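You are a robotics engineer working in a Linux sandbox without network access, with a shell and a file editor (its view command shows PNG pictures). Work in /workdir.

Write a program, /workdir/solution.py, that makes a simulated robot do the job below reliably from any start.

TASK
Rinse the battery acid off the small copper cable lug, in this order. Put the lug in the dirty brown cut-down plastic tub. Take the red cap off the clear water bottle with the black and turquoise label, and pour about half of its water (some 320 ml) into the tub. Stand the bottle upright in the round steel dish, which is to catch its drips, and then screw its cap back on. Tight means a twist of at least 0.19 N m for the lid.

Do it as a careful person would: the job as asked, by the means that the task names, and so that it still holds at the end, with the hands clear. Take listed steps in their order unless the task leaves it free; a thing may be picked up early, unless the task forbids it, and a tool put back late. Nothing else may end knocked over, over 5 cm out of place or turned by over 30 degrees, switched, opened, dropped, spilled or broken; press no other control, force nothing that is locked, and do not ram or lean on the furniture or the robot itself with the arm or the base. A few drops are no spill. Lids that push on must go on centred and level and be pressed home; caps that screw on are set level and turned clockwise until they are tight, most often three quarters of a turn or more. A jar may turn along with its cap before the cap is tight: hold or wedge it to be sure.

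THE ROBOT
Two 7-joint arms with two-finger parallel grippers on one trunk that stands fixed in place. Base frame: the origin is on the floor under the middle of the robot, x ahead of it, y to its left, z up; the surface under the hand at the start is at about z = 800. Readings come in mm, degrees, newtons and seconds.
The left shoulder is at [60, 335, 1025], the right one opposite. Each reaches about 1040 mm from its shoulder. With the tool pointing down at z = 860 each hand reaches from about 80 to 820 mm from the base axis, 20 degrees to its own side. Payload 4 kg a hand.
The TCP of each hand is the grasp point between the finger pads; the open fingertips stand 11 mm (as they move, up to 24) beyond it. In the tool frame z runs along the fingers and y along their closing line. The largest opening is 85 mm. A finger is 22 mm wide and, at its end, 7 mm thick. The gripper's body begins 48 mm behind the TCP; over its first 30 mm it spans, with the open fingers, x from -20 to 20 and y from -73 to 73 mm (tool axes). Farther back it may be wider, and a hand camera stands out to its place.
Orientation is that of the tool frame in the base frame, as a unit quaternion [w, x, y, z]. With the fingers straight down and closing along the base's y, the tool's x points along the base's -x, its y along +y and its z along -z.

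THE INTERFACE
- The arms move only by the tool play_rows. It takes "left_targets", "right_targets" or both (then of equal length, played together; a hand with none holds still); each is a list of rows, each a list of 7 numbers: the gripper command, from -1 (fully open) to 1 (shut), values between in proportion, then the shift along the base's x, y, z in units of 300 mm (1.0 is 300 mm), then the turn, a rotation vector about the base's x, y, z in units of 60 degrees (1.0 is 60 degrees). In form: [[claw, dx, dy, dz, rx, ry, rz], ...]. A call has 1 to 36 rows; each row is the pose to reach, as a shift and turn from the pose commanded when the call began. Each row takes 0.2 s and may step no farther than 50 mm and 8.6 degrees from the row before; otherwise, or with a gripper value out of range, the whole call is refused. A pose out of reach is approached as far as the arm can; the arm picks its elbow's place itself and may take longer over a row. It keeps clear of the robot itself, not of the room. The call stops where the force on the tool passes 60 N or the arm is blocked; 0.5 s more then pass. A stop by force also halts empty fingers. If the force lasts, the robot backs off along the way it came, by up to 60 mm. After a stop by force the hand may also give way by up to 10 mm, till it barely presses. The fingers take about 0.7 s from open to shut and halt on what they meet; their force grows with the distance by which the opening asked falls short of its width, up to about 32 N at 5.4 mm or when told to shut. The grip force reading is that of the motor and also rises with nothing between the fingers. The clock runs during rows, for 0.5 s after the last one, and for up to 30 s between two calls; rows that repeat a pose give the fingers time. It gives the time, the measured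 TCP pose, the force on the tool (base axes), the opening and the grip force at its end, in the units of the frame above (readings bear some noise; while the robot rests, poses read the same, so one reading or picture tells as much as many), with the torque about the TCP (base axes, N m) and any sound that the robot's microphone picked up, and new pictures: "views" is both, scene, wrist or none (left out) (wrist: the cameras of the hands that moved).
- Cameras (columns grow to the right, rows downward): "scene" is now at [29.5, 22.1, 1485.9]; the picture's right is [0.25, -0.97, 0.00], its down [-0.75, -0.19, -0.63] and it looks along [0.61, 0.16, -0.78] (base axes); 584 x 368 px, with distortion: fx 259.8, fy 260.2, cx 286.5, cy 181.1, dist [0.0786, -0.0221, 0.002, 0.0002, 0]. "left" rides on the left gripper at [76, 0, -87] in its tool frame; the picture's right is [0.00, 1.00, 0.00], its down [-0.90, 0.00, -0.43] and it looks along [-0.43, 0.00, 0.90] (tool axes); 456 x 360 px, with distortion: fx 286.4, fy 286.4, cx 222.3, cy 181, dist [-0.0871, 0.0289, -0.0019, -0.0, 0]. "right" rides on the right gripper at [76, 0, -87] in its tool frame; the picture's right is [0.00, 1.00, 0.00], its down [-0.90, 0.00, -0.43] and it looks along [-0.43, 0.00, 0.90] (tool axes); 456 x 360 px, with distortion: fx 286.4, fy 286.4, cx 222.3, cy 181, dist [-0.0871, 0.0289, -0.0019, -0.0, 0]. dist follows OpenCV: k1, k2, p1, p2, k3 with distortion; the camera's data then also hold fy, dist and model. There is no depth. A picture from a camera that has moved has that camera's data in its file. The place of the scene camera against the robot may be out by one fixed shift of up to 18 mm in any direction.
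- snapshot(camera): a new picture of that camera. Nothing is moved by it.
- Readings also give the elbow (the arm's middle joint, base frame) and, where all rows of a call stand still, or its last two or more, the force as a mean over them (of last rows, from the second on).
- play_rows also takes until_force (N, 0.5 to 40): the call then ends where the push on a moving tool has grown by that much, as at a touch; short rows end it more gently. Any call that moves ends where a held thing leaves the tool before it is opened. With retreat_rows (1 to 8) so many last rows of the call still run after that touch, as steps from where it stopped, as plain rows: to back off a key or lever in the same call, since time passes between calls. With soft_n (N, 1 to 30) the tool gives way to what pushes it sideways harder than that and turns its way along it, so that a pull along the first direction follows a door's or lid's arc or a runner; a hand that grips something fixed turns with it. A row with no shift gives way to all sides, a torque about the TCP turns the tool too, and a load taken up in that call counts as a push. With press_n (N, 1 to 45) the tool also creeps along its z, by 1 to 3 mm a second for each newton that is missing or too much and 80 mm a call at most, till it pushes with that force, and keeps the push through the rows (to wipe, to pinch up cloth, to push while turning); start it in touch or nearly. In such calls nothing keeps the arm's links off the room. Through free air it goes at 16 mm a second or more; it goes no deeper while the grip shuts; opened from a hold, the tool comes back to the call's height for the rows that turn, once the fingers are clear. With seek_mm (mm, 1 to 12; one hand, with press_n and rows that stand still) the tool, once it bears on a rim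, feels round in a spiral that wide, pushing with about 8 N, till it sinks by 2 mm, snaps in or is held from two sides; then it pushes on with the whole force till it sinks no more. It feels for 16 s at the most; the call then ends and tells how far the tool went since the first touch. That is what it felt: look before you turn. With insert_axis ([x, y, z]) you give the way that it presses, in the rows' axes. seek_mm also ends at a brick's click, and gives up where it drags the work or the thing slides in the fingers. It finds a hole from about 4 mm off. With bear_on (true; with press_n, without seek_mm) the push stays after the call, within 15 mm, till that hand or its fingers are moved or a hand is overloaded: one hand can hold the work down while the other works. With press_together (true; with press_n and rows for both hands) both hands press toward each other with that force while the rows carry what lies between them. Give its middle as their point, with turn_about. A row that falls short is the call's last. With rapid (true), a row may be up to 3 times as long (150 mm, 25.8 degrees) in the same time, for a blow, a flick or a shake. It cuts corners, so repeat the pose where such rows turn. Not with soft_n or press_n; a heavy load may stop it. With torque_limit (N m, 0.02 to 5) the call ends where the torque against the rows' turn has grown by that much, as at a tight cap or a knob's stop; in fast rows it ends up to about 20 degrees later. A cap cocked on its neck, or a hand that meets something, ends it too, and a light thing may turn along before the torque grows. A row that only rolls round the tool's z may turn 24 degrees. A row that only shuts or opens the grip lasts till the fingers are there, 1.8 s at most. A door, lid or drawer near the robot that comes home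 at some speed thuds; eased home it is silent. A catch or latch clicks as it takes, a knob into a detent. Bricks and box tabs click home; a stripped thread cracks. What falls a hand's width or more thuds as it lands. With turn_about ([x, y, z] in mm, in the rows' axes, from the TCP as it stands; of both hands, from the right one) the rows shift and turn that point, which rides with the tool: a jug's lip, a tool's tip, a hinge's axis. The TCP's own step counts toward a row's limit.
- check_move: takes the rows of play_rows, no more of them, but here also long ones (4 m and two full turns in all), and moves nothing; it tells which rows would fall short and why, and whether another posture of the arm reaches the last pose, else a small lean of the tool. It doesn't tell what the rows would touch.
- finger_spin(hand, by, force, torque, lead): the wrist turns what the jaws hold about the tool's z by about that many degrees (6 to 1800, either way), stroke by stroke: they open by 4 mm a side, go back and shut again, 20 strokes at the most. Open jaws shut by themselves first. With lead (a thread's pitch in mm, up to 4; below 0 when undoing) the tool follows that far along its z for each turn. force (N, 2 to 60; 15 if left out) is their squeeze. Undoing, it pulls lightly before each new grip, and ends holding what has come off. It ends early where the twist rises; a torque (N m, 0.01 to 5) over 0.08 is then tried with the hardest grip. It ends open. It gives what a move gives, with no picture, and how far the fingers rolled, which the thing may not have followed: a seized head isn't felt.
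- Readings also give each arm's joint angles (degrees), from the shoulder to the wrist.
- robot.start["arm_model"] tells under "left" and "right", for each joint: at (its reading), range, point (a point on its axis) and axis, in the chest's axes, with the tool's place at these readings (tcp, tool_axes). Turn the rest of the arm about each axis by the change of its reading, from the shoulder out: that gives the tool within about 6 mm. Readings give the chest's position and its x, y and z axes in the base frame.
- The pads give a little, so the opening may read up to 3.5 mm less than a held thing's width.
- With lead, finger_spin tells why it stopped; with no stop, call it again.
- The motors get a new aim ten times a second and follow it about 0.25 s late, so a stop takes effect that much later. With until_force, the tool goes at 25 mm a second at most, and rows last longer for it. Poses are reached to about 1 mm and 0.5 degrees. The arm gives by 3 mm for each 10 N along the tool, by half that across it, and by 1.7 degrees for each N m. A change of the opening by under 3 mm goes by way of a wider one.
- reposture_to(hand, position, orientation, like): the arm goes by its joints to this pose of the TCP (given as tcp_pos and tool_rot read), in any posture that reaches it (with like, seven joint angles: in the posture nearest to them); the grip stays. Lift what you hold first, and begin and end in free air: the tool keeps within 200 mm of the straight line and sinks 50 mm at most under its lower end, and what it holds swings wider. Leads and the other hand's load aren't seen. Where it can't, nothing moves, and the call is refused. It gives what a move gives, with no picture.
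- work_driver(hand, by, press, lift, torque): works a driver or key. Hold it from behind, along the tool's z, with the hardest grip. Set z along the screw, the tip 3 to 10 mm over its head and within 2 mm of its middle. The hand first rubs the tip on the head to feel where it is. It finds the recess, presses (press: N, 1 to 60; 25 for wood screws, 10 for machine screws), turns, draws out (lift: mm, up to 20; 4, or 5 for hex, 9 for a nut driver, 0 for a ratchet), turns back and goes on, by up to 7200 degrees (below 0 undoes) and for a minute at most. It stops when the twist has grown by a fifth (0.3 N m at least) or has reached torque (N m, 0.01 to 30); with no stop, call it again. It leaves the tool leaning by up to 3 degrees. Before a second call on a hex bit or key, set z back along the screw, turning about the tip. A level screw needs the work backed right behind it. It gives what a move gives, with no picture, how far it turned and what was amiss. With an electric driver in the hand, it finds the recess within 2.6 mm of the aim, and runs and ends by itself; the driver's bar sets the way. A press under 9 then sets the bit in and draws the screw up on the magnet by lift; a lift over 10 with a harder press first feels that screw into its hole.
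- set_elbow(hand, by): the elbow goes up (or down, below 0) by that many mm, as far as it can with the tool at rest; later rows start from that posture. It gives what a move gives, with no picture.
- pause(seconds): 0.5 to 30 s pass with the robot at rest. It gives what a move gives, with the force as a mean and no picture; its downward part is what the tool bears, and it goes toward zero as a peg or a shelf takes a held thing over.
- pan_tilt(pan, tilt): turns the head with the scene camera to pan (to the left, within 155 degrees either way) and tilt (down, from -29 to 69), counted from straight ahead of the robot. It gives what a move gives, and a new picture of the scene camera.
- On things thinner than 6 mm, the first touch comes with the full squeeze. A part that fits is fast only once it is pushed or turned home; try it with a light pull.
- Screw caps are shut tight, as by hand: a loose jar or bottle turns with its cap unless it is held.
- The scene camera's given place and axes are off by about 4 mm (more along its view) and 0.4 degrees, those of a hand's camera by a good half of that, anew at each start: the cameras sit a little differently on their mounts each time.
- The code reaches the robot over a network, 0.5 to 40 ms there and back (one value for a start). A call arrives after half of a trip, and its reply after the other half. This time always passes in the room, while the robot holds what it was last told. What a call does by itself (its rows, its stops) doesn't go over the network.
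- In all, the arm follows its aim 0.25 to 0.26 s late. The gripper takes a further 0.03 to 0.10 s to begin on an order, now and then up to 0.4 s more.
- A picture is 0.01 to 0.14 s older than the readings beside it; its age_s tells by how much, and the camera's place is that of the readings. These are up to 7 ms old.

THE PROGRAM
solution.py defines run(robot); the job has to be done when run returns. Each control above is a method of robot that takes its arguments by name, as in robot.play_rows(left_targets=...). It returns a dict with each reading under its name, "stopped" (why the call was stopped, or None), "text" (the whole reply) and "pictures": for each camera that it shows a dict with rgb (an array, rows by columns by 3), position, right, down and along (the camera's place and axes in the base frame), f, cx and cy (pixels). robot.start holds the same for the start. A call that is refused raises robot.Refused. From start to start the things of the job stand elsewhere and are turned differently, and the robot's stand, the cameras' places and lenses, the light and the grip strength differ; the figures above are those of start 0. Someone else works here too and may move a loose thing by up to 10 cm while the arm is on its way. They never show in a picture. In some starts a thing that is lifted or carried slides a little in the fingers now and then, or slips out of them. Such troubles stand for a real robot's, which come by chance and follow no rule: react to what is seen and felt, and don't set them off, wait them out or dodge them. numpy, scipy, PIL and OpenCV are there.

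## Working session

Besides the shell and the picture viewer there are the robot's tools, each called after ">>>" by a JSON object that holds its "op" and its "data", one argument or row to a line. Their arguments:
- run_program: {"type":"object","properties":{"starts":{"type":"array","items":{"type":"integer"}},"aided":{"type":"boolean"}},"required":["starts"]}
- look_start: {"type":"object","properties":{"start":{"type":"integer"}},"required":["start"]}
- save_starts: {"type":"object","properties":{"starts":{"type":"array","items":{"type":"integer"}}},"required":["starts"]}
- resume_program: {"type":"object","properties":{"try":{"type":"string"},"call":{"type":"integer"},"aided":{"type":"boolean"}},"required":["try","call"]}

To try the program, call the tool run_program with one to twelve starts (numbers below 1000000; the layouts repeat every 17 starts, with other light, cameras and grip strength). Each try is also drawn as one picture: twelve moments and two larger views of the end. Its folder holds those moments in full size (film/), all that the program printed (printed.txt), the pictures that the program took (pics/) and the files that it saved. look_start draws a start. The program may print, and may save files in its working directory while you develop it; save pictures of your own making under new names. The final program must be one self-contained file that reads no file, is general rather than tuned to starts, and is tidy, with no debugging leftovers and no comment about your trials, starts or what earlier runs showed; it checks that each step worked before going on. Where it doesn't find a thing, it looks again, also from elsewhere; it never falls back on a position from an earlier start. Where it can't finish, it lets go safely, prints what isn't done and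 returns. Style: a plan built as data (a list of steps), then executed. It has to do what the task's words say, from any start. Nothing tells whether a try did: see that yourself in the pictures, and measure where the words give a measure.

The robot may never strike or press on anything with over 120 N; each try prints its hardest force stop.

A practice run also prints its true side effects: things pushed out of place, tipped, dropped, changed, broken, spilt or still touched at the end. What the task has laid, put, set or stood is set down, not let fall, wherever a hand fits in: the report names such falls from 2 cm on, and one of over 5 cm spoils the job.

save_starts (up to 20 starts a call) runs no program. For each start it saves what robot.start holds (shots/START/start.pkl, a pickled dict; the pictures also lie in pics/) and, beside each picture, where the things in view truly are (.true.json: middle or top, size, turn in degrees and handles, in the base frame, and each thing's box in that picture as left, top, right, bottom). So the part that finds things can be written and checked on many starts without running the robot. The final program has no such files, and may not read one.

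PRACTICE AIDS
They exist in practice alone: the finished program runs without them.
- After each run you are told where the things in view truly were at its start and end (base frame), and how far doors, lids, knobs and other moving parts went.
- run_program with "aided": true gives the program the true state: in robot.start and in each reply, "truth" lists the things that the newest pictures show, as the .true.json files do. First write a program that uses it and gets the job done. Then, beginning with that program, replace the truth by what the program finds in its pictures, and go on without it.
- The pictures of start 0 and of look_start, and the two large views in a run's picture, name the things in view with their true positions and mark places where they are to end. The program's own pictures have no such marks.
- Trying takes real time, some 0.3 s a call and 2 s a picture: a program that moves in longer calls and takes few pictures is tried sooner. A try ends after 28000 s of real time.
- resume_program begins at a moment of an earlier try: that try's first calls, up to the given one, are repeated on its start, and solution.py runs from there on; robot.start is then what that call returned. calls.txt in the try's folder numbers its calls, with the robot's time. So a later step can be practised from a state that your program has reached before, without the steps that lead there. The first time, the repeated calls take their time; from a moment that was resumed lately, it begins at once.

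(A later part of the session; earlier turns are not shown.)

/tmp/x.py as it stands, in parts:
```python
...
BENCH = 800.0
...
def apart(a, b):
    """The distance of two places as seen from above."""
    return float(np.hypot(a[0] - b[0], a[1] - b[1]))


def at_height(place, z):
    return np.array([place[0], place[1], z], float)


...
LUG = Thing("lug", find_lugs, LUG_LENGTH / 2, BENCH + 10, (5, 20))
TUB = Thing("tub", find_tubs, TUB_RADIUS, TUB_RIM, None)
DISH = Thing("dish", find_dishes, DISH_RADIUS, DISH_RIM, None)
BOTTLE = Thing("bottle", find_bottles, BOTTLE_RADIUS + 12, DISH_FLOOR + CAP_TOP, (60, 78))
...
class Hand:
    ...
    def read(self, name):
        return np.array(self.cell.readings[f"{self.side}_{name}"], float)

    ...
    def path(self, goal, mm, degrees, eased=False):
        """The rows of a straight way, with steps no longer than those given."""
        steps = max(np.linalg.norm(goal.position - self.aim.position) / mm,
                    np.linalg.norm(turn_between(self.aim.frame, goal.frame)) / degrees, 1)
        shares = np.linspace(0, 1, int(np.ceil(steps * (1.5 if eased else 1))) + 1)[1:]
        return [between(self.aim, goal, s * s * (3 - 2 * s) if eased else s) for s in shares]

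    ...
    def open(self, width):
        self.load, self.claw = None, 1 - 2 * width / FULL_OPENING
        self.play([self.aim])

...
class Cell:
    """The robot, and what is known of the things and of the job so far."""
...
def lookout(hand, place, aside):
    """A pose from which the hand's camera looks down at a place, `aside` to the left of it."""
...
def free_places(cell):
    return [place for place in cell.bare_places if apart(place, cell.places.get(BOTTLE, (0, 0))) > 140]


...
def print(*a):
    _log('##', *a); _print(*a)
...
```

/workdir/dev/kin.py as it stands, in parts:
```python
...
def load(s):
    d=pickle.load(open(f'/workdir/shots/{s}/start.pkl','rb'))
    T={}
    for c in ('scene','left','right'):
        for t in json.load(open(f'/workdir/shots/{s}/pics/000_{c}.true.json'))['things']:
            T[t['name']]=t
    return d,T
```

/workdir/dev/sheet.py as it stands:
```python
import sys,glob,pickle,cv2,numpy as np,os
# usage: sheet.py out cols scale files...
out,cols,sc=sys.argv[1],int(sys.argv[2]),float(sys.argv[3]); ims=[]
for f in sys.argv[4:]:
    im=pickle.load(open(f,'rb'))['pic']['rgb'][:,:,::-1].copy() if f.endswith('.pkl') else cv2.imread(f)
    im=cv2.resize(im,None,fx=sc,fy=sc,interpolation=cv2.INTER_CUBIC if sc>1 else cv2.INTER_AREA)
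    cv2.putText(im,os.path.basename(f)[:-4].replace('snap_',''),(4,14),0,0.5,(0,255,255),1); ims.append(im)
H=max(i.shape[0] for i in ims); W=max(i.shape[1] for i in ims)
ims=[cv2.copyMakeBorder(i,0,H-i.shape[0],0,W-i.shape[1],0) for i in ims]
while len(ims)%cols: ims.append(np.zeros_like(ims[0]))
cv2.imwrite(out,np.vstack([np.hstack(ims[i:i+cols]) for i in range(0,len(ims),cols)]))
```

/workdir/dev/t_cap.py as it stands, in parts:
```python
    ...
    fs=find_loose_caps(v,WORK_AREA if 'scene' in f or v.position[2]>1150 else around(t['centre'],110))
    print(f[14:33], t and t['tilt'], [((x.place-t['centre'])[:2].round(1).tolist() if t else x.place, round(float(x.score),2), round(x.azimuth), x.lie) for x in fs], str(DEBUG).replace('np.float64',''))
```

>>> {"op": "run_program", "data": {
  "starts": [0,1,3,4,11,13,14,15,16,9],
  "aided": true
}}

```text
start 0: the program ran to its end; ended at 461 s after 290 calls; force stops 0; side effects: battery water is still touched; battery water/cap was dropped, not set down; picture: runs/016_start0/film.png
truly, at the start (base frame, mm): cable lug middle [548.0, -312.0, 805.0], turned -95.0 degrees; cut-down tub middle [557.0, -84.0, 837.0], turned 81.0 degrees; deionised water bottle middle [430.0, 364.0, 921.0], turned -12.0 degrees; dish top [709.0, 176.0, 814.0], turned -118.0 degrees; lid middle [430.0, 364.0, 1035.0], turned -12.0 degrees
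truly, at the end (base frame, mm): cable lug middle [548.0, -312.0, 805.0], turned -95.0 degrees; cut-down tub middle [557.0, -84.0, 837.0], turned 81.0 degrees; deionised water bottle middle [712.0, 177.0, 935.0], turned -20.0 degrees; dish top [709.0, 176.0, 814.0], turned -118.0 degrees; steel parts dish middle [709.0, 176.0, 821.0], turned -118.0 degrees; tester switch middle [718.0, 282.0, 824.0], turned to -17.9 degrees (shut -18.0, open 18.0); grease tin middle [900.0, 180.0, 817.0], turned -90.0 degrees; growler switch middle [916.0, 284.0, 840.0], turned to -17.9 degrees (shut -18.0, open 18.0); new carbon brush middle [720.0, 420.0, 807.0], turned -50.0 degrees; spotted rag middle [804.0, -60.0, 807.0], its own corners [[702.0, 50.0, 801.0], [703.0, -157.0, 801.0], [902.0, -148.0, 801.0], [911.0, 28.0, 801.0]], 74% lying open; 50 amp fuse link middle [785.0, 430.0, 804.0], turned -108.0 degrees; 30 amp fuse link middle [785.0, 490.0, 804.0], turned -78.0 degrees; taped carton middle [755.0, -187.0, 818.0], turned -89.0 degrees; can lid middle [1100.0, 170.0, 953.0], turned -90.0 degrees; waste solvent can middle [1100.0, 170.0, 879.0], turned -90.0 degrees
truly, parts that move: shift fork turns from 0 (shut) to 22 (open) degrees: -0 at the start, -0 to -0 on the way, -0 at the end; centre plate turns from 0 (shut) to 360 (open) degrees: 0 at the start, 0 to 0 on the way, 0 at the end; tester switch turns from -18 (shut) to 18 (open) degrees: -17.9 at the start, -17.9 to -17.9 on the way, -17.9 at the end; vice jaw slides from 0 (shut) to 80 (open) mm: 0 at the start, 0 to 0 on the way, 0 at the end; growler switch turns from -18 (shut) to 18 (open) degrees: -17.9 at the start, -17.9 to -17.9 on the way, -17.9 at the end; vice screw bar turns from 0 (shut) to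 200 (open) degrees: 0 at the start, 0 to 0 on the way, 0 at the end
DROP [580. 391.] bottle [712. 177.] -> ([613.0, 649.0, 811.0], 180) True 174
DROP [596. 311.] bottle [712. 177.] -> ([578.0, 346.0, 811.0], 0) True 18
Tried to pick up the cap, but the cap is nowhere to be seen.
Tried to pick up the cap, but the cap is nowhere to be seen.
DROP [675. 186.] bottle [712. 177.] -> [] False 97

start 1: the program ran to its end; ended at 687 s after 409 calls; force stops 0; side effects: battery water is still touched; battery water/cap was dropped, not set down; picture: runs/016_start1/film.png
truly, at the start (base frame, mm): cable lug middle [524.0, -418.0, 805.0], turned 21.0 degrees; cut-down tub middle [494.0, -293.0, 837.0], turned -27.0 degrees; deionised water bottle middle [354.0, 43.0, 921.0], turned 144.0 degrees; dish top [628.0, 137.0, 814.0], turned 114.0 degrees; lid middle [354.0, 43.0, 1035.0], turned 144.0 degrees
truly, at the end (base frame, mm): cable lug middle [524.0, -418.0, 805.0], turned 21.0 degrees; cut-down tub middle [494.0, -293.0, 837.0], turned -27.0 degrees; deionised water bottle middle [631.0, 137.0, 935.0], turned 105.0 degrees; dish top [628.0, 137.0, 814.0], turned 114.0 degrees; steel parts dish middle [628.0, 137.0, 821.0], turned 114.0 degrees; grease tin middle [850.0, 180.0, 817.0], turned -90.0 degrees; spotted rag middle [754.0, -60.0, 807.0], its own corners [[652.0, 50.0, 801.0], [653.0, -157.0, 801.0], [852.0, -148.0, 801.0], [861.0, 28.0, 801.0]], 74% lying open; grease brush middle [853.0, 104.0, 803.0], turned 2.0 degrees; growler switch middle [866.0, 284.0, 840.0], turned to -17.9 degrees (shut -18.0, open 18.0); taped carton middle [705.0, -187.0, 818.0], turned -89.0 degrees; new carbon brush middle [670.0, 510.0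, 807.0], turned -90.0 degrees; can lid middle [1050.0, 170.0, 953.0], turned -90.0 degrees; waste solvent can middle [1050.0, 170.0, 879.0], turned -90.0 degrees; drive pinion middle [777.0, -268.0, 834.0], slid to -0.0 (shut 0.0, open 15.0); shift fork middle [767.0, -289.0, 868.0], turned to -0.0 degrees (shut 0.0, open 22.0)
truly, parts that move: shift fork turns from 0 (shut) to 22 (open) degrees: -0 at the start, -0 to -0 on the way, -0 at the end; centre plate turns from 0 (shut) to 360 (open) degrees: 0 at the start, 0 to 0 on the way, 0 at the end; drive pinion slides from 0 (shut) to 15 (open) mm: -0 at the start, -0 to -0 on the way, -0 at the end; tester switch turns from -18 (shut) to 18 (open) degrees: -17.9 at the start, -17.9 to -17.9 on the way, -17.9 at the end; growler switch turns from -18 (shut) to 18 (open) degrees: -17.9 at the start, -17.9 to -17.9 on the way, -17.9 at the end; spray trigger turns from 0 (shut) to 16 (open) degrees: -0 at the start, -0 to -0 on the way, -0 at the end
DROP [596. 148.] bottle [631. 136.] -> ([411.0, 383.0, 811.0], 180) True 176
DROP [572. 215.] bottle [631. 137.] -> ([408.0, 140.0, 817.0], 90) True 224
Tried to pick up the cap, but the cap is nowhere to be seen.
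Tried to pick up the cap, but the cap is nowhere to be seen.
DROP [585. 181.] bottle [631. 137.] -> [] False 109

start 3: the program ran to its end; ended at 249 s after 154 calls; force stops 0; side effects: battery water is still touched; picture: runs/016_start3/film.png
truly, at the start (base frame, mm): cable lug middle [394.0, -347.0, 805.0], turned 164.0 degrees; cut-down tub middle [536.0, -115.0, 837.0], turned 41.0 degrees; deionised water bottle middle [523.0, 224.0, 921.0], turned -50.0 degrees; dish top [707.0, 138.0, 815.0], turned 142.0 degrees; lid middle [523.0, 224.0, 1035.0], turned -50.0 degrees
truly, at the end (base frame, mm): cable lug middle [394.0, -347.0, 805.0], turned 164.0 degrees; cut-down tub middle [536.0, -115.0, 837.0], turned 41.0 degrees; deionised water bottle middle [706.0, 139.0, 936.0], turned -64.0 degrees; dish top [707.0, 138.0, 814.0], turned 142.0 degrees; steel parts dish middle [707.0, 138.0, 821.0], turned 142.0 degrees; spotted rag middle [804.0, -10.0, 807.0], its own corners [[702.0, 100.0, 800.0], [703.0, -107.0, 801.0], [902.0, -98.0, 801.0], [911.0, 78.0, 801.0]], 74% lying open; tester switch middle [718.0, 332.0, 824.0], turned to -17.9 degrees (shut -18.0, open 18.0); grease brush middle [903.0, 154.0, 803.0], turned 2.0 degrees; grease tin middle [900.0, 230.0, 817.0], turned -90.0 degrees; taped carton middle [755.0, -137.0, 818.0], turned -89.0 degrees; growler switch middle [916.0, 334.0, 840.0], turned to -17.9 degrees (shut -18.0, open 18.0); new carbon brush middle [720.0, 470.0, 807.0], turned -50.0 degrees; 50 amp fuse link middle [785.0, 480.0, 804.0], turned -108.0 degrees; drive pinion middle [827.0, -217.0, 834.0], slid to -0.0 (shut 0.0, open 15.0); new carbon brush middle [720.0, 515.0, 807.0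], turned -70.0 degrees; centre plate middle [807.0, -241.0, 839.0], turned to 0.0 degrees (shut 0.0, open 360.0)
truly, parts that move: shift fork turns from 0 (shut) to 22 (open) degrees: -0 at the start, -0 to -0 on the way, -0 at the end; centre plate turns from 0 (shut) to 360 (open) degrees: 0 at the start, 0 to 0 on the way, 0 at the end; tester switch turns from -18 (shut) to 18 (open) degrees: -17.9 at the start, -17.9 to -17.9 on the way, -17.9 at the end; growler switch turns from -18 (shut) to 18 (open) degrees: -17.9 at the start, -17.9 to -17.9 on the way, -17.9 at the end; drive pinion slides from 0 (shut) to 15 (open) mm: -0 at the start, -0 to -0 on the way, -0 at the end
Tried to pick up the cap, but the cap is nowhere to be seen.
Tried to pick up the cap, but the cap is nowhere to be seen.
DROP [669. 150.] bottle [705. 139.] -> [] False 97

start 4: the program ran to its end; ended at 177 s after 111 calls; force stops 0; side effects: none; picture: runs/016_start4/film.png
truly, at the start (base frame, mm): cable lug middle [430.0, -231.0, 805.0], turned -175.0 degrees; cut-down tub middle [485.0, 76.0, 837.0], turned 175.0 degrees; deionised water bottle middle [511.0, 273.0, 921.0], turned -53.0 degrees; dish top [740.0, 77.0, 815.0], turned 60.0 degrees; lid middle [511.0, 273.0, 1035.0], turned -53.0 degrees
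truly, at the end (base frame, mm): cable lug middle [430.0, -231.0, 805.0], turned -175.0 degrees; cut-down tub middle [485.0, 76.0, 837.0], turned 175.0 degrees; deionised water bottle middle [737.0, 80.0, 936.0], turned -80.0 degrees; dish top [742.0, 78.0, 815.0], turned 59.0 degrees; lid middle [485.0, 150.0, 811.0], turned 169.0 degrees; scrap of emery cloth middle [762.0, -365.0, 806.0], its own corners [[746.0, -322.0, 805.0], [742.0, -407.0, 807.0], [779.0, -408.0, 806.0], [782.0, -324.0, 807.0]], 94% lying open
truly, parts that move: tester switch turns from -18 (shut) to 18 (open) degrees: -17.9 at the start, -17.9 to -17.9 on the way, -17.9 at the end; shift fork turns from 0 (shut) to 22 (open) degrees: -0 at the start, -0 to -0 on the way, -0 at the end; drive pinion slides from 0 (shut) to 15 (open) mm: -0 at the start, -0 to -0 on the way, -0 at the end; centre plate turns from 0 (shut) to 360 (open) degrees: 0 at the start, 0 to 0 on the way, 0 at the end; growler switch turns from -18 (shut) to 18 (open) degrees: -17.9 at the start, -17.9 to -17.9 on the way, -17.9 at the end; spray trigger turns from 0 (shut) to 16 (open) degrees: -0 at the start, -0 to -0 on the way, -0 at the end
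Tried to pick up the cap, but the left hand has no room or reach to work there.
Tried to pick up the cap, but the left hand has no room or reach to work there.
DROP [546. 372.] bottle [737.  80.] -> ([485.0, 150.0, 811.0], 180) False 21

start 11: the program ran to its end; ended at 207 s after 125 calls; force stops 0; side effects: battery water/cap on the floor; picture: runs/016_start11/film.png
truly, at the start (base frame, mm): cable lug middle [597.0, -409.0, 805.0], turned -49.0 degrees; cut-down tub middle [483.0, -102.0, 837.0], turned 23.0 degrees; deionised water bottle middle [451.0, 165.0, 921.0], turned -157.0 degrees; dish top [671.0, 226.0, 814.0], turned -71.0 degrees; lid middle [451.0, 165.0, 1035.0], turned -157.0 degrees; steel parts dish middle [671.0, 226.0, 821.0], turned -71.0 degrees
truly, at the end (base frame, mm): cable lug middle [597.0, -409.0, 805.0], turned -49.0 degrees; cut-down tub middle [483.0, -102.0, 837.0], turned 23.0 degrees; deionised water bottle middle [673.0, 225.0, 935.0], turned 174.0 degrees; dish top [671.0, 226.0, 814.0], turned -71.0 degrees; steel parts dish middle [671.0, 226.0, 821.0], turned -71.0 degrees; tester switch middle [718.0, 332.0, 824.0], turned to -17.9 degrees (shut -18.0, open 18.0); spotted rag middle [804.0, -10.0, 807.0], its own corners [[702.0, 100.0, 801.0], [703.0, -107.0, 801.0], [902.0, -98.0, 801.0], [911.0, 78.0, 801.0]], 74% lying open; taped carton middle [755.0, -137.0, 818.0], turned -89.0 degrees; grease tin middle [900.0, 230.0, 817.0], turned -90.0 degrees; grease brush middle [903.0, 154.0, 803.0], turned 2.0 degrees; growler switch middle [916.0, 334.0, 840.0], turned to -17.9 degrees (shut -18.0, open 18.0); new carbon brush middle [720.0, 470.0, 807.0], turned -50.0 degrees
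truly, parts that move: shift fork turns from 0 (shut) to 22 (open) degrees: -0 at the start, -0 to -0 on the way, -0 at the end; centre plate turns from 0 (shut) to 360 (open) degrees: 0 at the start, 0 to 0 on the way, 0 at the end; tester switch turns from -18 (shut) to 18 (open) degrees: -17.9 at the start, -17.9 to -17.9 on the way, -17.9 at the end; growler switch turns from -18 (shut) to 18 (open) degrees: -17.9 at the start, -17.9 to -17.9 on the way, -17.9 at the end; drive pinion slides from 0 (shut) to 15 (open) mm: -0 at the start, -0 to -0 on the way, -0 at the end
Tried to pick up the cap, but the right hand did not get there: it fell short.
Tried to pick up the cap, but the left hand did not get there: it fell short.
DROP [631. 239.] bottle [674. 225.] -> [] False 55

start 13: the program ran to its end; ended at 196 s after 128 calls; force stops 0; side effects: none; picture: runs/016_start13/film.png
truly, at the start (base frame, mm): cable lug middle [502.0, 39.0, 805.0], turned 71.0 degrees; cut-down tub middle [577.0, -142.0, 837.0], turned 170.0 degrees; deionised water bottle middle [479.0, 337.0, 921.0], turned -68.0 degrees; dish top [652.0, 255.0, 814.0], turned 19.0 degrees; lid middle [479.0, 337.0, 1035.0], turned -68.0 degrees
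truly, at the end (base frame, mm): cable lug middle [502.0, 39.0, 805.0], turned 71.0 degrees; cut-down tub middle [577.0, -142.0, 837.0], turned 170.0 degrees; deionised water bottle middle [657.0, 255.0, 935.0], turned -72.0 degrees; dish top [652.0, 255.0, 814.0], turned 19.0 degrees; lid middle [782.0, 147.0, 817.0], turned -166.0 degrees; grease brush middle [905.0, 154.0, 803.0], turned 2.0 degrees; grease tin middle [900.0, 230.0, 817.0], turned -90.0 degrees; spotted rag middle [804.0, -10.0, 807.0], its own corners [[702.0, 100.0, 801.0], [703.0, -107.0, 801.0], [902.0, -98.0, 801.0], [911.0, 78.0, 801.0]], 74% lying open; steel parts dish middle [652.0, 255.0, 821.0], turned 19.0 degrees; tester switch middle [718.0, 332.0, 824.0], turned to -17.9 degrees (shut -18.0, open 18.0); taped carton middle [755.0, -137.0, 818.0], turned -89.0 degrees; waste solvent can middle [1100.0, 220.0, 879.0], turned -90.0 degrees; 50 amp fuse link middle [785.0, 480.0, 804.0], turned -108.0 degrees; engine valve middle [1088.0, -44.0, 850.0], turned -90.0 degrees; drive pinion middle [827.0, -218.0, 834.0], slid to -0.0 (shut 0.0, open 15.0); spray bottle middle [964.0, -182.0, 907.0], turned -104.0 degrees
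truly, parts that move: shift fork turns from 0 (shut) to 22 (open) degrees: -0 at the start, -0 to -0 on the way, -0 at the end; centre plate turns from 0 (shut) to 360 (open) degrees: 0 at the start, 0 to 0 on the way, 0 at the end; tester switch turns from -18 (shut) to 18 (open) degrees: -17.9 at the start, -17.9 to -17.9 on the way, -17.9 at the end; growler switch turns from -18 (shut) to 18 (open) degrees: -17.9 at the start, -17.9 to -17.9 on the way, -17.9 at the end; spray trigger turns from 0 (shut) to 16 (open) degrees: -0 at the start, -0 to -0 on the way, -0 at the end; drive pinion slides from 0 (shut) to 15 (open) mm: -0 at the start, -0 to -0 on the way, -0 at the end
Tried to pick up the cap, but the fingers shut to 23 mm without holding the cap.
Tried to pick up the cap, but the left hand has no room or reach to work there.
DROP [574. 353.] bottle [659. 256.] -> ([812.0, 155.0, 819.0], 103) False 45

start 14: the program ran to its end; ended at 172 s after 112 calls; force stops 0; side effects: none; picture: runs/016_start14/film.png
truly, at the start (base frame, mm): cable lug middle [389.0, 57.0, 805.0], turned 42.0 degrees; cut-down tub middle [496.0, -33.0, 837.0], turned 21.0 degrees; deionised water bottle middle [372.0, 371.0, 921.0], turned -60.0 degrees; dish top [604.0, 228.0, 814.0], turned 111.0 degrees; lid middle [372.0, 371.0, 1035.0], turned -60.0 degrees; steel parts dish middle [604.0, 228.0, 821.0], turned 111.0 degrees; tester switch middle [668.0, 382.0, 824.0], turned to -17.9 degrees (shut -18.0, open 18.0)
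truly, at the end (base frame, mm): cable lug middle [389.0, 57.0, 805.0], turned 42.0 degrees; cut-down tub middle [496.0, -33.0, 837.0], turned 21.0 degrees; deionised water bottle middle [604.0, 231.0, 935.0], turned -71.0 degrees; dish top [604.0, 228.0, 814.0], turned 111.0 degrees; scrap of emery cloth middle [662.0, -315.0, 806.0], its own corners [[646.0, -272.0, 805.0], [642.0, -357.0, 807.0], [679.0, -358.0, 806.0], [682.0, -274.0, 807.0]], 94% lying open; starter armature middle [741.0, -210.0, 834.0], turned -131.0 degrees; carbon brush middle [690.0, -372.0, 811.0], turned 10.0 degrees; carbon brush middle [678.0, -408.0, 811.0], turned -80.0 degrees; solenoid plunger middle [722.0, -305.0, 813.0], turned -80.0 degrees; shift fork middle [767.0, -188.0, 868.0], turned to -0.0 degrees (shut 0.0, open 22.0); centre plate middle [757.0, -191.0, 839.0], turned to 0.0 degrees (shut 0.0, open 360.0); lid middle [420.0, 15.0, 811.0], turned -24.0 degrees; keeper sleeve middle [708.0, -448.0, 813.0], turned -90.0 degrees; taped carton middle [705.0, -87.0, 818.0], turned -89.0 degrees; drive pinion middle [777.0, -167.0, 834.0], slid to -0.0 (shut 0.0, open 15.0); brush holder middle [758.0, -390.0, 810.0], turned -70.0 degrees
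truly, parts that move: tester switch turns from -18 (shut) to 18 (open) degrees: -17.9 at the start, -17.9 to -17.9 on the way, -17.9 at the end; shift fork turns from 0 (shut) to 22 (open) degrees: -0 at the start, -0 to -0 on the way, -0 at the end; centre plate turns from 0 (shut) to 360 (open) degrees: 0 at the start, 0 to 0 on the way, 0 at the end; drive pinion slides from 0 (shut) to 15 (open) mm: -0 at the start, -0 to -0 on the way, -0 at the end; growler switch turns from -18 (shut) to 18 (open) degrees: -17.9 at the start, -17.9 to -17.9 on the way, -17.9 at the end
Tried to pick up the cap, but the left hand has no room or reach to work there.
Tried to pick up the cap, but the left hand has no room or reach to work there.
DROP [544. 318.] bottle [604. 232.] -> ([420.0, 15.0, 811.0], 180) False 22

start 15: the program ran to its end; ended at 662 s after 429 calls; force stops 0; side effects: battery water is still touched; battery water/cap is still touched; battery water/cap was dropped, not set down; picture: runs/016_start15/film.png
truly, at the start (base frame, mm): cable lug middle [593.0, -66.0, 805.0], turned -124.0 degrees; cut-down tub middle [490.0, 47.0, 837.0], turned 150.0 degrees; deionised water bottle middle [459.0, 225.0, 921.0], turned -105.0 degrees; dish top [708.0, 212.0, 814.0], turned -40.0 degrees; lid middle [459.0, 225.0, 1035.0], turned -105.0 degrees
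truly, at the end (base frame, mm): cable lug middle [593.0, -66.0, 805.0], turned -124.0 degrees; cut-down tub middle [490.0, 47.0, 837.0], turned 150.0 degrees; deionised water bottle middle [716.0, 215.0, 935.0], turned -127.0 degrees; dish top [708.0, 212.0, 814.0], turned -40.0 degrees; lid middle [508.0, 399.0, 872.0], turned 115.0 degrees; steel parts dish middle [708.0, 212.0, 821.0], turned -40.0 degrees; tester switch middle [768.0, 382.0, 824.0], turned to -17.9 degrees (shut -18.0, open 18.0); spotted rag middle [854.0, 40.0, 807.0], its own corners [[752.0, 150.0, 801.0], [753.0, -57.0, 801.0], [952.0, -48.0, 801.0], [961.0, 128.0, 801.0]], 74% lying open; grease tin middle [950.0, 280.0, 817.0], turned -90.0 degrees; grease brush middle [953.0, 204.0, 803.0], turned 2.0 degrees; growler switch middle [966.0, 384.0, 840.0], turned to -17.9 degrees (shut -18.0, open 18.0); taped carton middle [805.0, -87.0, 818.0], turned -89.0 degrees; new carbon brush middle [770.0, 610.0, 807.0], turned -90.0 degrees; drive pinion middle [877.0, -168.0, 834.0], slid to -0.0 (shut 0.0, open 15.0); can lid middle [1150.0, 270.0, 953.0], turned -90.0 degrees; waste solvent can middle [1150.0, 270.0, 879.0], turned -90.0 degrees
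truly, parts that move: tester switch turns from -18 (shut) to 18 (open) degrees: -17.9 at the start, -17.9 to -17.9 on the way, -17.9 at the end; growler switch turns from -18 (shut) to 18 (open) degrees: -17.9 at the start, -17.9 to -17.9 on the way, -17.9 at the end; drive pinion slides from 0 (shut) to 15 (open) mm: -0 at the start, -0 to -0 on the way, -0 at the end; centre plate turns from 0 (shut) to 360 (open) degrees: 0 at the start, 0 to 0 on the way, 0 at the end; shift fork turns from 0 (shut) to 22 (open) degrees: -0 at the start, -0 to -0 on the way, -0 at the end; spray trigger turns from 0 (shut) to 16 (open) degrees: -0 at the start, -0 to -0 on the way, -0 at the end
DROP [580. 326.] bottle [714. 216.] -> ([595.0, 227.0, 811.0], 180) True 171
DROP [552. 355.] bottle [715. 216.] -> ([571.0, 258.0, 811.0], 0) True 92
Tried to pick up the cap, but the cap is nowhere to be seen.
DROP [656. 245.] bottle [716. 216.] -> ([754.0, 468.0, 811.0], 180) True 231

start 16: the program ran to its end; ended at 168 s after 106 calls; force stops 0; side effects: none; picture: runs/016_start16/film.png
truly, at the start (base frame, mm): cable lug middle [591.0, -279.0, 805.0], turned -172.0 degrees; cut-down tub middle [423.0, 149.0, 837.0], turned -167.0 degrees; deionised water bottle middle [547.0, 401.0, 921.0], turned -24.0 degrees; dish top [653.0, 138.0, 814.0], turned 97.0 degrees; lid middle [547.0, 401.0, 1035.0], turned -24.0 degrees; steel parts dish middle [653.0, 138.0, 821.0], turned 97.0 degrees
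truly, at the end (base frame, mm): cable lug middle [591.0, -279.0, 805.0], turned -172.0 degrees; cut-down tub middle [423.0, 149.0, 837.0], turned -167.0 degrees; deionised water bottle middle [653.0, 140.0, 935.0], turned -35.0 degrees; dish top [653.0, 138.0, 814.0], turned 97.0 degrees; scrap of emery cloth middle [712.0, -315.0, 806.0], its own corners [[696.0, -272.0, 805.0], [692.0, -357.0, 807.0], [729.0, -358.0, 806.0], [732.0, -274.0, 807.0]], 94% lying open; lid middle [502.0, 176.0, 817.0], turned -154.0 degrees; carbon brush middle [740.0, -372.0, 811.0], turned 10.0 degrees; starter armature middle [791.0, -210.0, 834.0], turned -131.0 degrees; carbon brush middle [728.0, -408.0, 811.0], turned -80.0 degrees; solenoid plunger middle [771.0, -305.0, 813.0], turned -80.0 degrees; shift fork middle [817.0, -189.0, 868.0], turned to -0.0 degrees (shut 0.0, open 22.0)
truly, parts that move: shift fork turns from 0 (shut) to 22 (open) degrees: -0 at the start, -0 to -0 on the way, -0 at the end; tester switch turns from -18 (shut) to 18 (open) degrees: -17.9 at the start, -17.9 to -17.9 on the way, -17.9 at the end; growler switch turns from -18 (shut) to 18 (open) degrees: -17.9 at the start, -17.9 to -17.9 on the way, -17.9 at the end; drive pinion slides from 0 (shut) to 15 (open) mm: -0 at the start, -0 to -0 on the way, -0 at the end; centre plate turns from 0 (shut) to 360 (open) degrees: 0 at the start, 0 to 0 on the way, 0 at the end; spray trigger turns from 0 (shut) to 16 (open) degrees: -0 at the start, -0 to -0 on the way, -0 at the end
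Tried to pick up the cap, but the left hand has no room or reach to work there.
Tried to pick up the cap, but the left hand has no room or reach to work there.
DROP [618. 153.] bottle [654. 141.] -> ([502.0, 176.0, 817.0], 90) False 15

start 9: the program ran to its end; ended at 722 s after 452 calls; force stops 0; side effects: battery water is still touched; battery water/cap is still touched; battery water/cap was dropped, not set down; picture: runs/016_start9/film.png
truly, at the start (base frame, mm): cable lug middle [475.0, -437.0, 805.0], turned 112.0 degrees; cut-down tub middle [475.0, -130.0, 837.0], turned 58.0 degrees; deionised water bottle middle [491.0, 22.0, 921.0], turned -151.0 degrees; lid middle [491.0, 22.0, 1035.0], turned -151.0 degrees; steel parts dish middle [650.0, 32.0, 822.0], turned 79.0 degrees
truly, at the end (base frame, mm): cable lug middle [475.0, -437.0, 805.0], turned 112.0 degrees; cut-down tub middle [475.0, -130.0, 837.0], turned 58.0 degrees; deionised water bottle middle [643.0, 39.0, 936.0], turned -175.0 degrees; lid middle [505.0, 389.0, 872.0], turned 83.0 degrees; steel parts dish middle [651.0, 34.0, 822.0], turned 79.0 degrees; spotted rag middle [755.0, -60.0, 807.0], its own corners [[653.0, 50.0, 800.0], [653.0, -157.0, 801.0], [852.0, -148.0, 801.0], [861.0, 28.0, 801.0]], 74% lying open; new carbon brush middle [670.0, 420.0, 807.0], turned -50.0 degrees; new carbon brush middle [670.0, 465.0, 807.0], turned -70.0 degrees; tester switch middle [668.0, 282.0, 824.0], turned to -17.9 degrees (shut -18.0, open 18.0); new carbon brush middle [670.0, 510.0, 807.0], turned -90.0 degrees; 50 amp fuse link middle [735.0, 430.0, 804.0], turned -108.0 degrees; taped carton middle [705.0, -187.0, 818.0], turned -89.0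 degrees; grease brush middle [853.0, 104.0, 803.0], turned 2.0 degrees; 30 amp fuse link middle [735.0, 490.0, 804.0], turned -78.0 degrees; grease tin middle [850.0, 180.0, 817.0], turned -90.0 degrees; growler switch middle [866.0, 284.0, 840.0], turned to -17.9 degrees (shut -18.0, open 18.0)
truly, parts that move: tester switch turns from -18 (shut) to 18 (open) degrees: -17.9 at the start, -17.9 to -17.9 on the way, -17.9 at the end; shift fork turns from 0 (shut) to 22 (open) degrees: -0 at the start, -0 to -0 on the way, -0 at the end; centre plate turns from 0 (shut) to 360 (open) degrees: 0 at the start, 0 to 0 on the way, 0 at the end; drive pinion slides from 0 (shut) to 15 (open) mm: -0 at the start, -0 to -0 on the way, -0 at the end; growler switch turns from -18 (shut) to 18 (open) degrees: -17.9 at the start, -17.9 to -17.9 on the way, -17.9 at the end; spray trigger turns from 0 (shut) to 16 (open) degrees: -0 at the start, -0 to -0 on the way, -0 at the end
DROP [523. 352.] bottle [646.  34.] -> ([354.0, 191.0, 811.0], 180) True 184
DROP [578. 165.] bottle [644.  37.] -> ([542.0, 125.0, 811.0], 180) True 176
DROP [572. 183.] bottle [641.  41.] -> ([373.0, -47.0, 811.0], 180) True 183
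```

```bash
cd /workdir; fs=""; for s in 0 1 3 11 13; do n=$(awk '/pause l/{p=NR} {l[NR]=$0} END{for(i=p;i<=NR;i++) if(l[i]~/snap/){split(l[i],a," "); print a[3]; exit}}' runs/016_start$s/log.txt); fs="$fs $(ls runs/016_start$s/snap_$(printf %03d $n)_*)"; done; n=$(awk '/pause l/{p=NR} {l[NR]=$0} END{for(i=p;i<=NR;i++) if(l[i]~/snap/){split(l[i],a," "); print a[3]; exit}}' runs/016_start15/log.txt); python3 dev/sheet.py view/g.png 3 1.3 $fs runs/016_start15/snap_$(printf %03d $n)_*; F='s/ F\[[^]]*\] T\[[^]]*\]//; s/np.float64//g; s/; (tub|dish|lug)[^;]*//g; s/ e\[[^]]*\]//; s/ +/ /g'; sed -n '/pause l/,$p' runs/016_start11/log.txt | grep -v ' snap' | sed -E "$F" | cut -c1-150 | grep -B8 -m1 'fell short'; cat runs/014_start7/printed.txt | tail -3
```

```text
Tried to pick up the cap, but the left hand did not get there: it fell short.
Tried to let go, but the left hand did not get there: it fell short.
Not done: set the cap on the neck; screw the cap tight; take the hands away.
```

View /workdir/view/g.png

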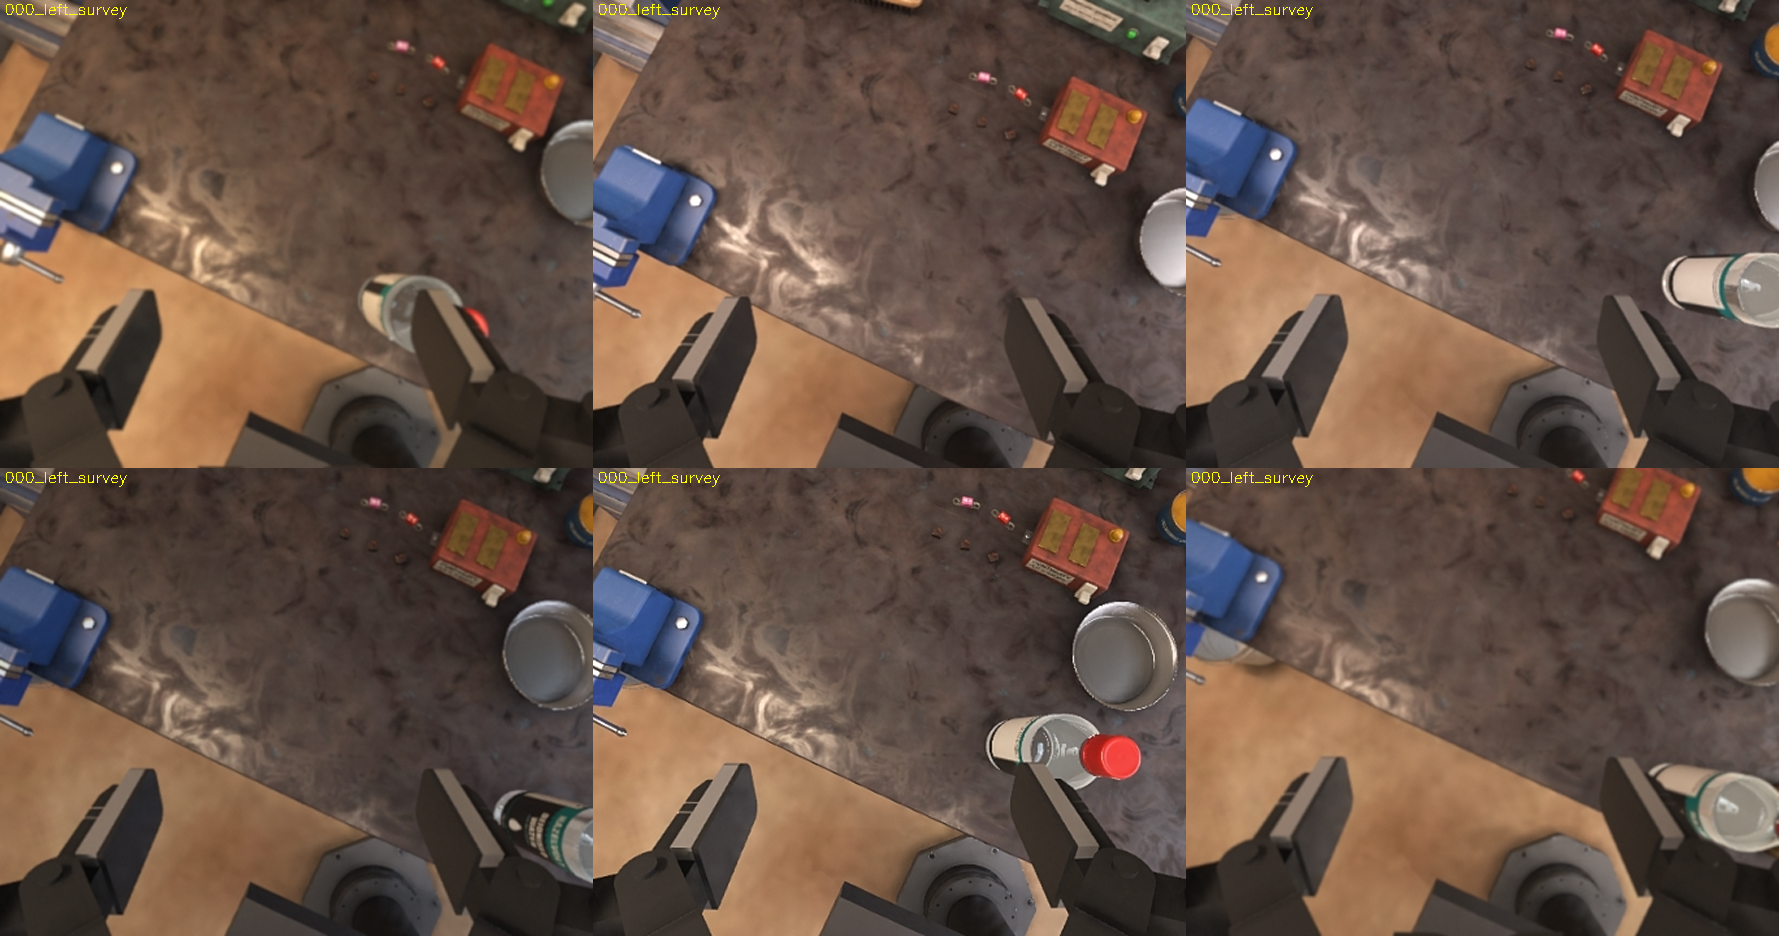

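```bash
cd /workdir && fs=""; for s in 0 1 3 11 13 15; do n=$(awk '/ pause /{p=NR} {l[NR]=$0} END{for(i=p;i<=NR;i++) if(l[i]~/snap/){split(l[i],a," "); print a[3]; exit}}' runs/016_start$s/log.txt); fs="$fs $(ls runs/016_start$s/snap_$(printf %03d $n)_*)"; done;  python3 dev/sheet.py view/g.png 3 1.2 $fs; F='s/ F\[[^]]*\] T\[[^]]*\]//; s/np.float64//g; s/; (tub|dish|lug)[^;]*//g; s/ e\[[^]]*\]//; s/ +/ /g'; sed -n '/ pause /,$p' runs/016_start11/log.txt | grep -v ' snap' | sed -E "$F" | cut -c1-150 | grep -B7 'fell short'
```

```text
 191.0 play_r l 8 p[ 357.9 597. 1210.9] w50.4/0 q[ -4 -12 29 93 10 68 -8]
 spot cap None ERR None shift [1.5 0.1 0.9]
 197.0 play_r l 27 p[ 489.6 -200.7 1209.8] w50.4/0 q[ 42 36 -26 36 19 81 -7]
 spot cap (array([ 749. , -318.6, 814. ]), 0.42, -165, 'on its side') ERR None shift [1.5 0.1 0.9]
 198.0 play_r r 1 p[672.7 224.3 918.7] w84.9/0 q[ 3 75 -61 80 6 -13 58]
 200.5 play_r r 10 p[622.9 128.8 954.5] w84.9/0 q[-11 68 -64 100 7 -18 56]
 205.1 play_r r 5 p[ 623.2 129.5 1074.3] w84.9/0 q[ -13 82 -105 96 -64 -39 144]
## Tried to pick up the cap, but the right hand did not get there: it fell short.
 205.9 play_r l 1 p[ 489.6 -200.8 1210.5] w50.4/0 q[ 42 36 -26 36 19 81 -7]
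 206.6 play_r l 4 p[ 491.9 -198.8 1210.6] w50.4/0 q[ 42 36 -26 36 19 81 -6]
## Tried to pick up the cap, but the left hand did not get there: it fell short.
```

View /workdir/view/g.png

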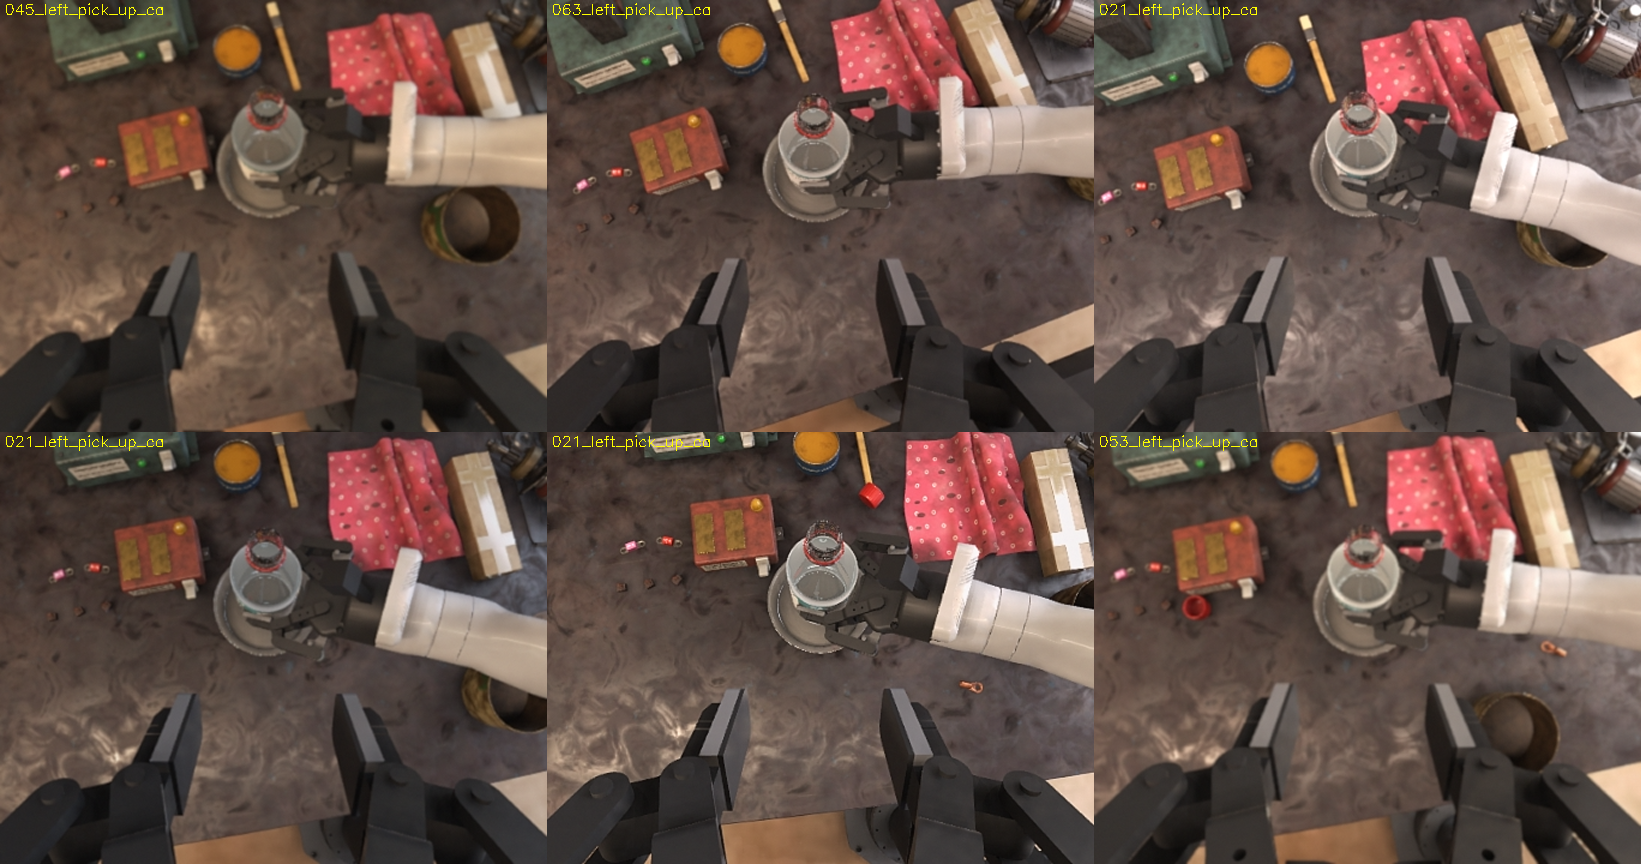

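```bash
cd /workdir && cat > dev/layouts.py <<'EOF'
import sys,glob,json,pickle; sys.path.insert(0,'/workdir/dev')
for f in sorted(glob.glob('/workdir/src/*.py')): exec(open(f).read())
np.set_printoptions(precision=0,suppress=True,linewidth=200)
class R: start=pickle.load(open('/workdir/shots/0/start.pkl','rb'))
def layout(s):
    T={}
    for f in glob.glob(f'/workdir/shots/{s}/pics/*.true.json'):
        j=json.load(open(f)); j=j if isinstance(j,list) else j.get('things',j)
        for t in j: T[t['name']]=np.array(t.get('centre',t.get('top')),float)
    c=Cell(R); c.places={LUG:T['cable lug'].copy(),TUB:T['cut-down tub'].copy(),BOTTLE:T['lid'].copy(),DISH:T.get('dish',T.get('steel parts dish')).copy()}
    c.bare_places=[np.array([x,y,BENCH]) for y in range(400,641,40) for x in (510,480,540)]
    return c
EOF
cat > /tmp/a.py <<'EOF'
exec(open('/workdir/dev/layouts.py').read())
rows=[]
for s in range(17):
    c=layout(s); B,T,D=(c.places[k] for k in (BOTTLE,TUB,DISH)); L=c.left
    b0,b1,n1,n0=at_height(B,1050),at_height(B,1099),at_height(D,1118),at_height(D,1068)
    W=lookout(L,D,130).position; P=free_places(c)[0]
    ln=lambda *p:sum(np.linalg.norm(np.subtract(a,b)) for a,b in zip(p,p[1:]))
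    r=[ln(b0,b1,at_height(P,1099),at_height(P,826),at_height(P,1118),n1,n0)]+[ln(b0,b1,lookout(L,T,a).position,W,n1,n0) for a in (130,230,330)]+[ln(b0,b1,W,n1,n0),apart(W,T)]
    rows.append(r); print(s,np.array(r),W[:2],T[:2],B[:2])
print(np.mean(rows,0))
EOF
python3 /tmp/a.py; grep -h 'spot cap (' runs/016_start*/log.txt | sed -E 's/.*\]\), ([0-9.]+), (-?[0-9]+), (.*)\) ERR (.*) shift.*/\1/' | sort -n | uniq -c | tr -s ' \n' ' '
```

```text
0 [1168.  883.  770.  711.  532.  419.] [648. 325.] [557. -84.] [430. 364.]
1 [1342. 1007.  954.  911.  639.  590.] [581. 291.] [ 494. -293.] [354.  43.]
2 [1220.  681.  582.  547.  537.  410.] [657. 299.] [427. -41.] [469. 171.]
3 [1168.  762.  644.  598.  468.  422.] [654. 290.] [ 536. -115.] [523. 224.]
4 [1261.  634.  602.  683.  505.  264.] [697. 232.] [485.  76.] [511. 273.]
5 [1118.  627.  550.  591.  532.  293.] [603. 291.] [441.  47.] [382. 310.]
6 [1143.  952.  847.  798.  482.  463.] [596. 328.] [ 518. -128.] [437. 363.]
7 [1306. 1252. 1132. 1015.  556.  547.] [599. 199.] [ 465. -331.] [448. 395.]
8 [1265.  813.  728.  716.  488.  468.] [607. 248.] [ 484. -203.] [478. 137.]
9 [1436.  598.  551.  573.  527.  354.] [625. 191.] [ 475. -130.] [491.  22.]
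10 [1158.  600.  575.  649.  558.  287.] [659. 326.] [533.  68.] [427. 232.]
11 [1143.  777.  706.  701.  562.  487.] [600. 371.] [ 483. -102.] [451. 165.]
12 [1059.  688.  595.  559.  532.  389.] [592. 417.] [417.  70.] [515. 210.]
13 [1076. 1021.  928.  888.  443.  539.] [575. 397.] [ 577. -142.] [479. 337.]
14 [1001.  832.  741.  722.  482.  409.] [536. 374.] [496. -33.] [372. 371.]
15 [1119.  615.  556.  562.  534.  344.] [639. 357.] [490.  47.] [459. 225.]
16 [1273.  699.  629.  662.  451.  230.] [604. 291.] [423. 149.] [547. 401.]
[1192.  791.  711.  699.  519.  407.]
 1 0.42 1 0.58 1 0.62 4 0.63 2 0.64 2 0.65 5 0.66 2 0.67 3 0.68 6 0.69 8 0.7 7 0.71 5 0.72 8 0.73 8 0.74 5 0.75 10 0.76 21 0.77 9 0.78 9 0.79 4 0.8 
```

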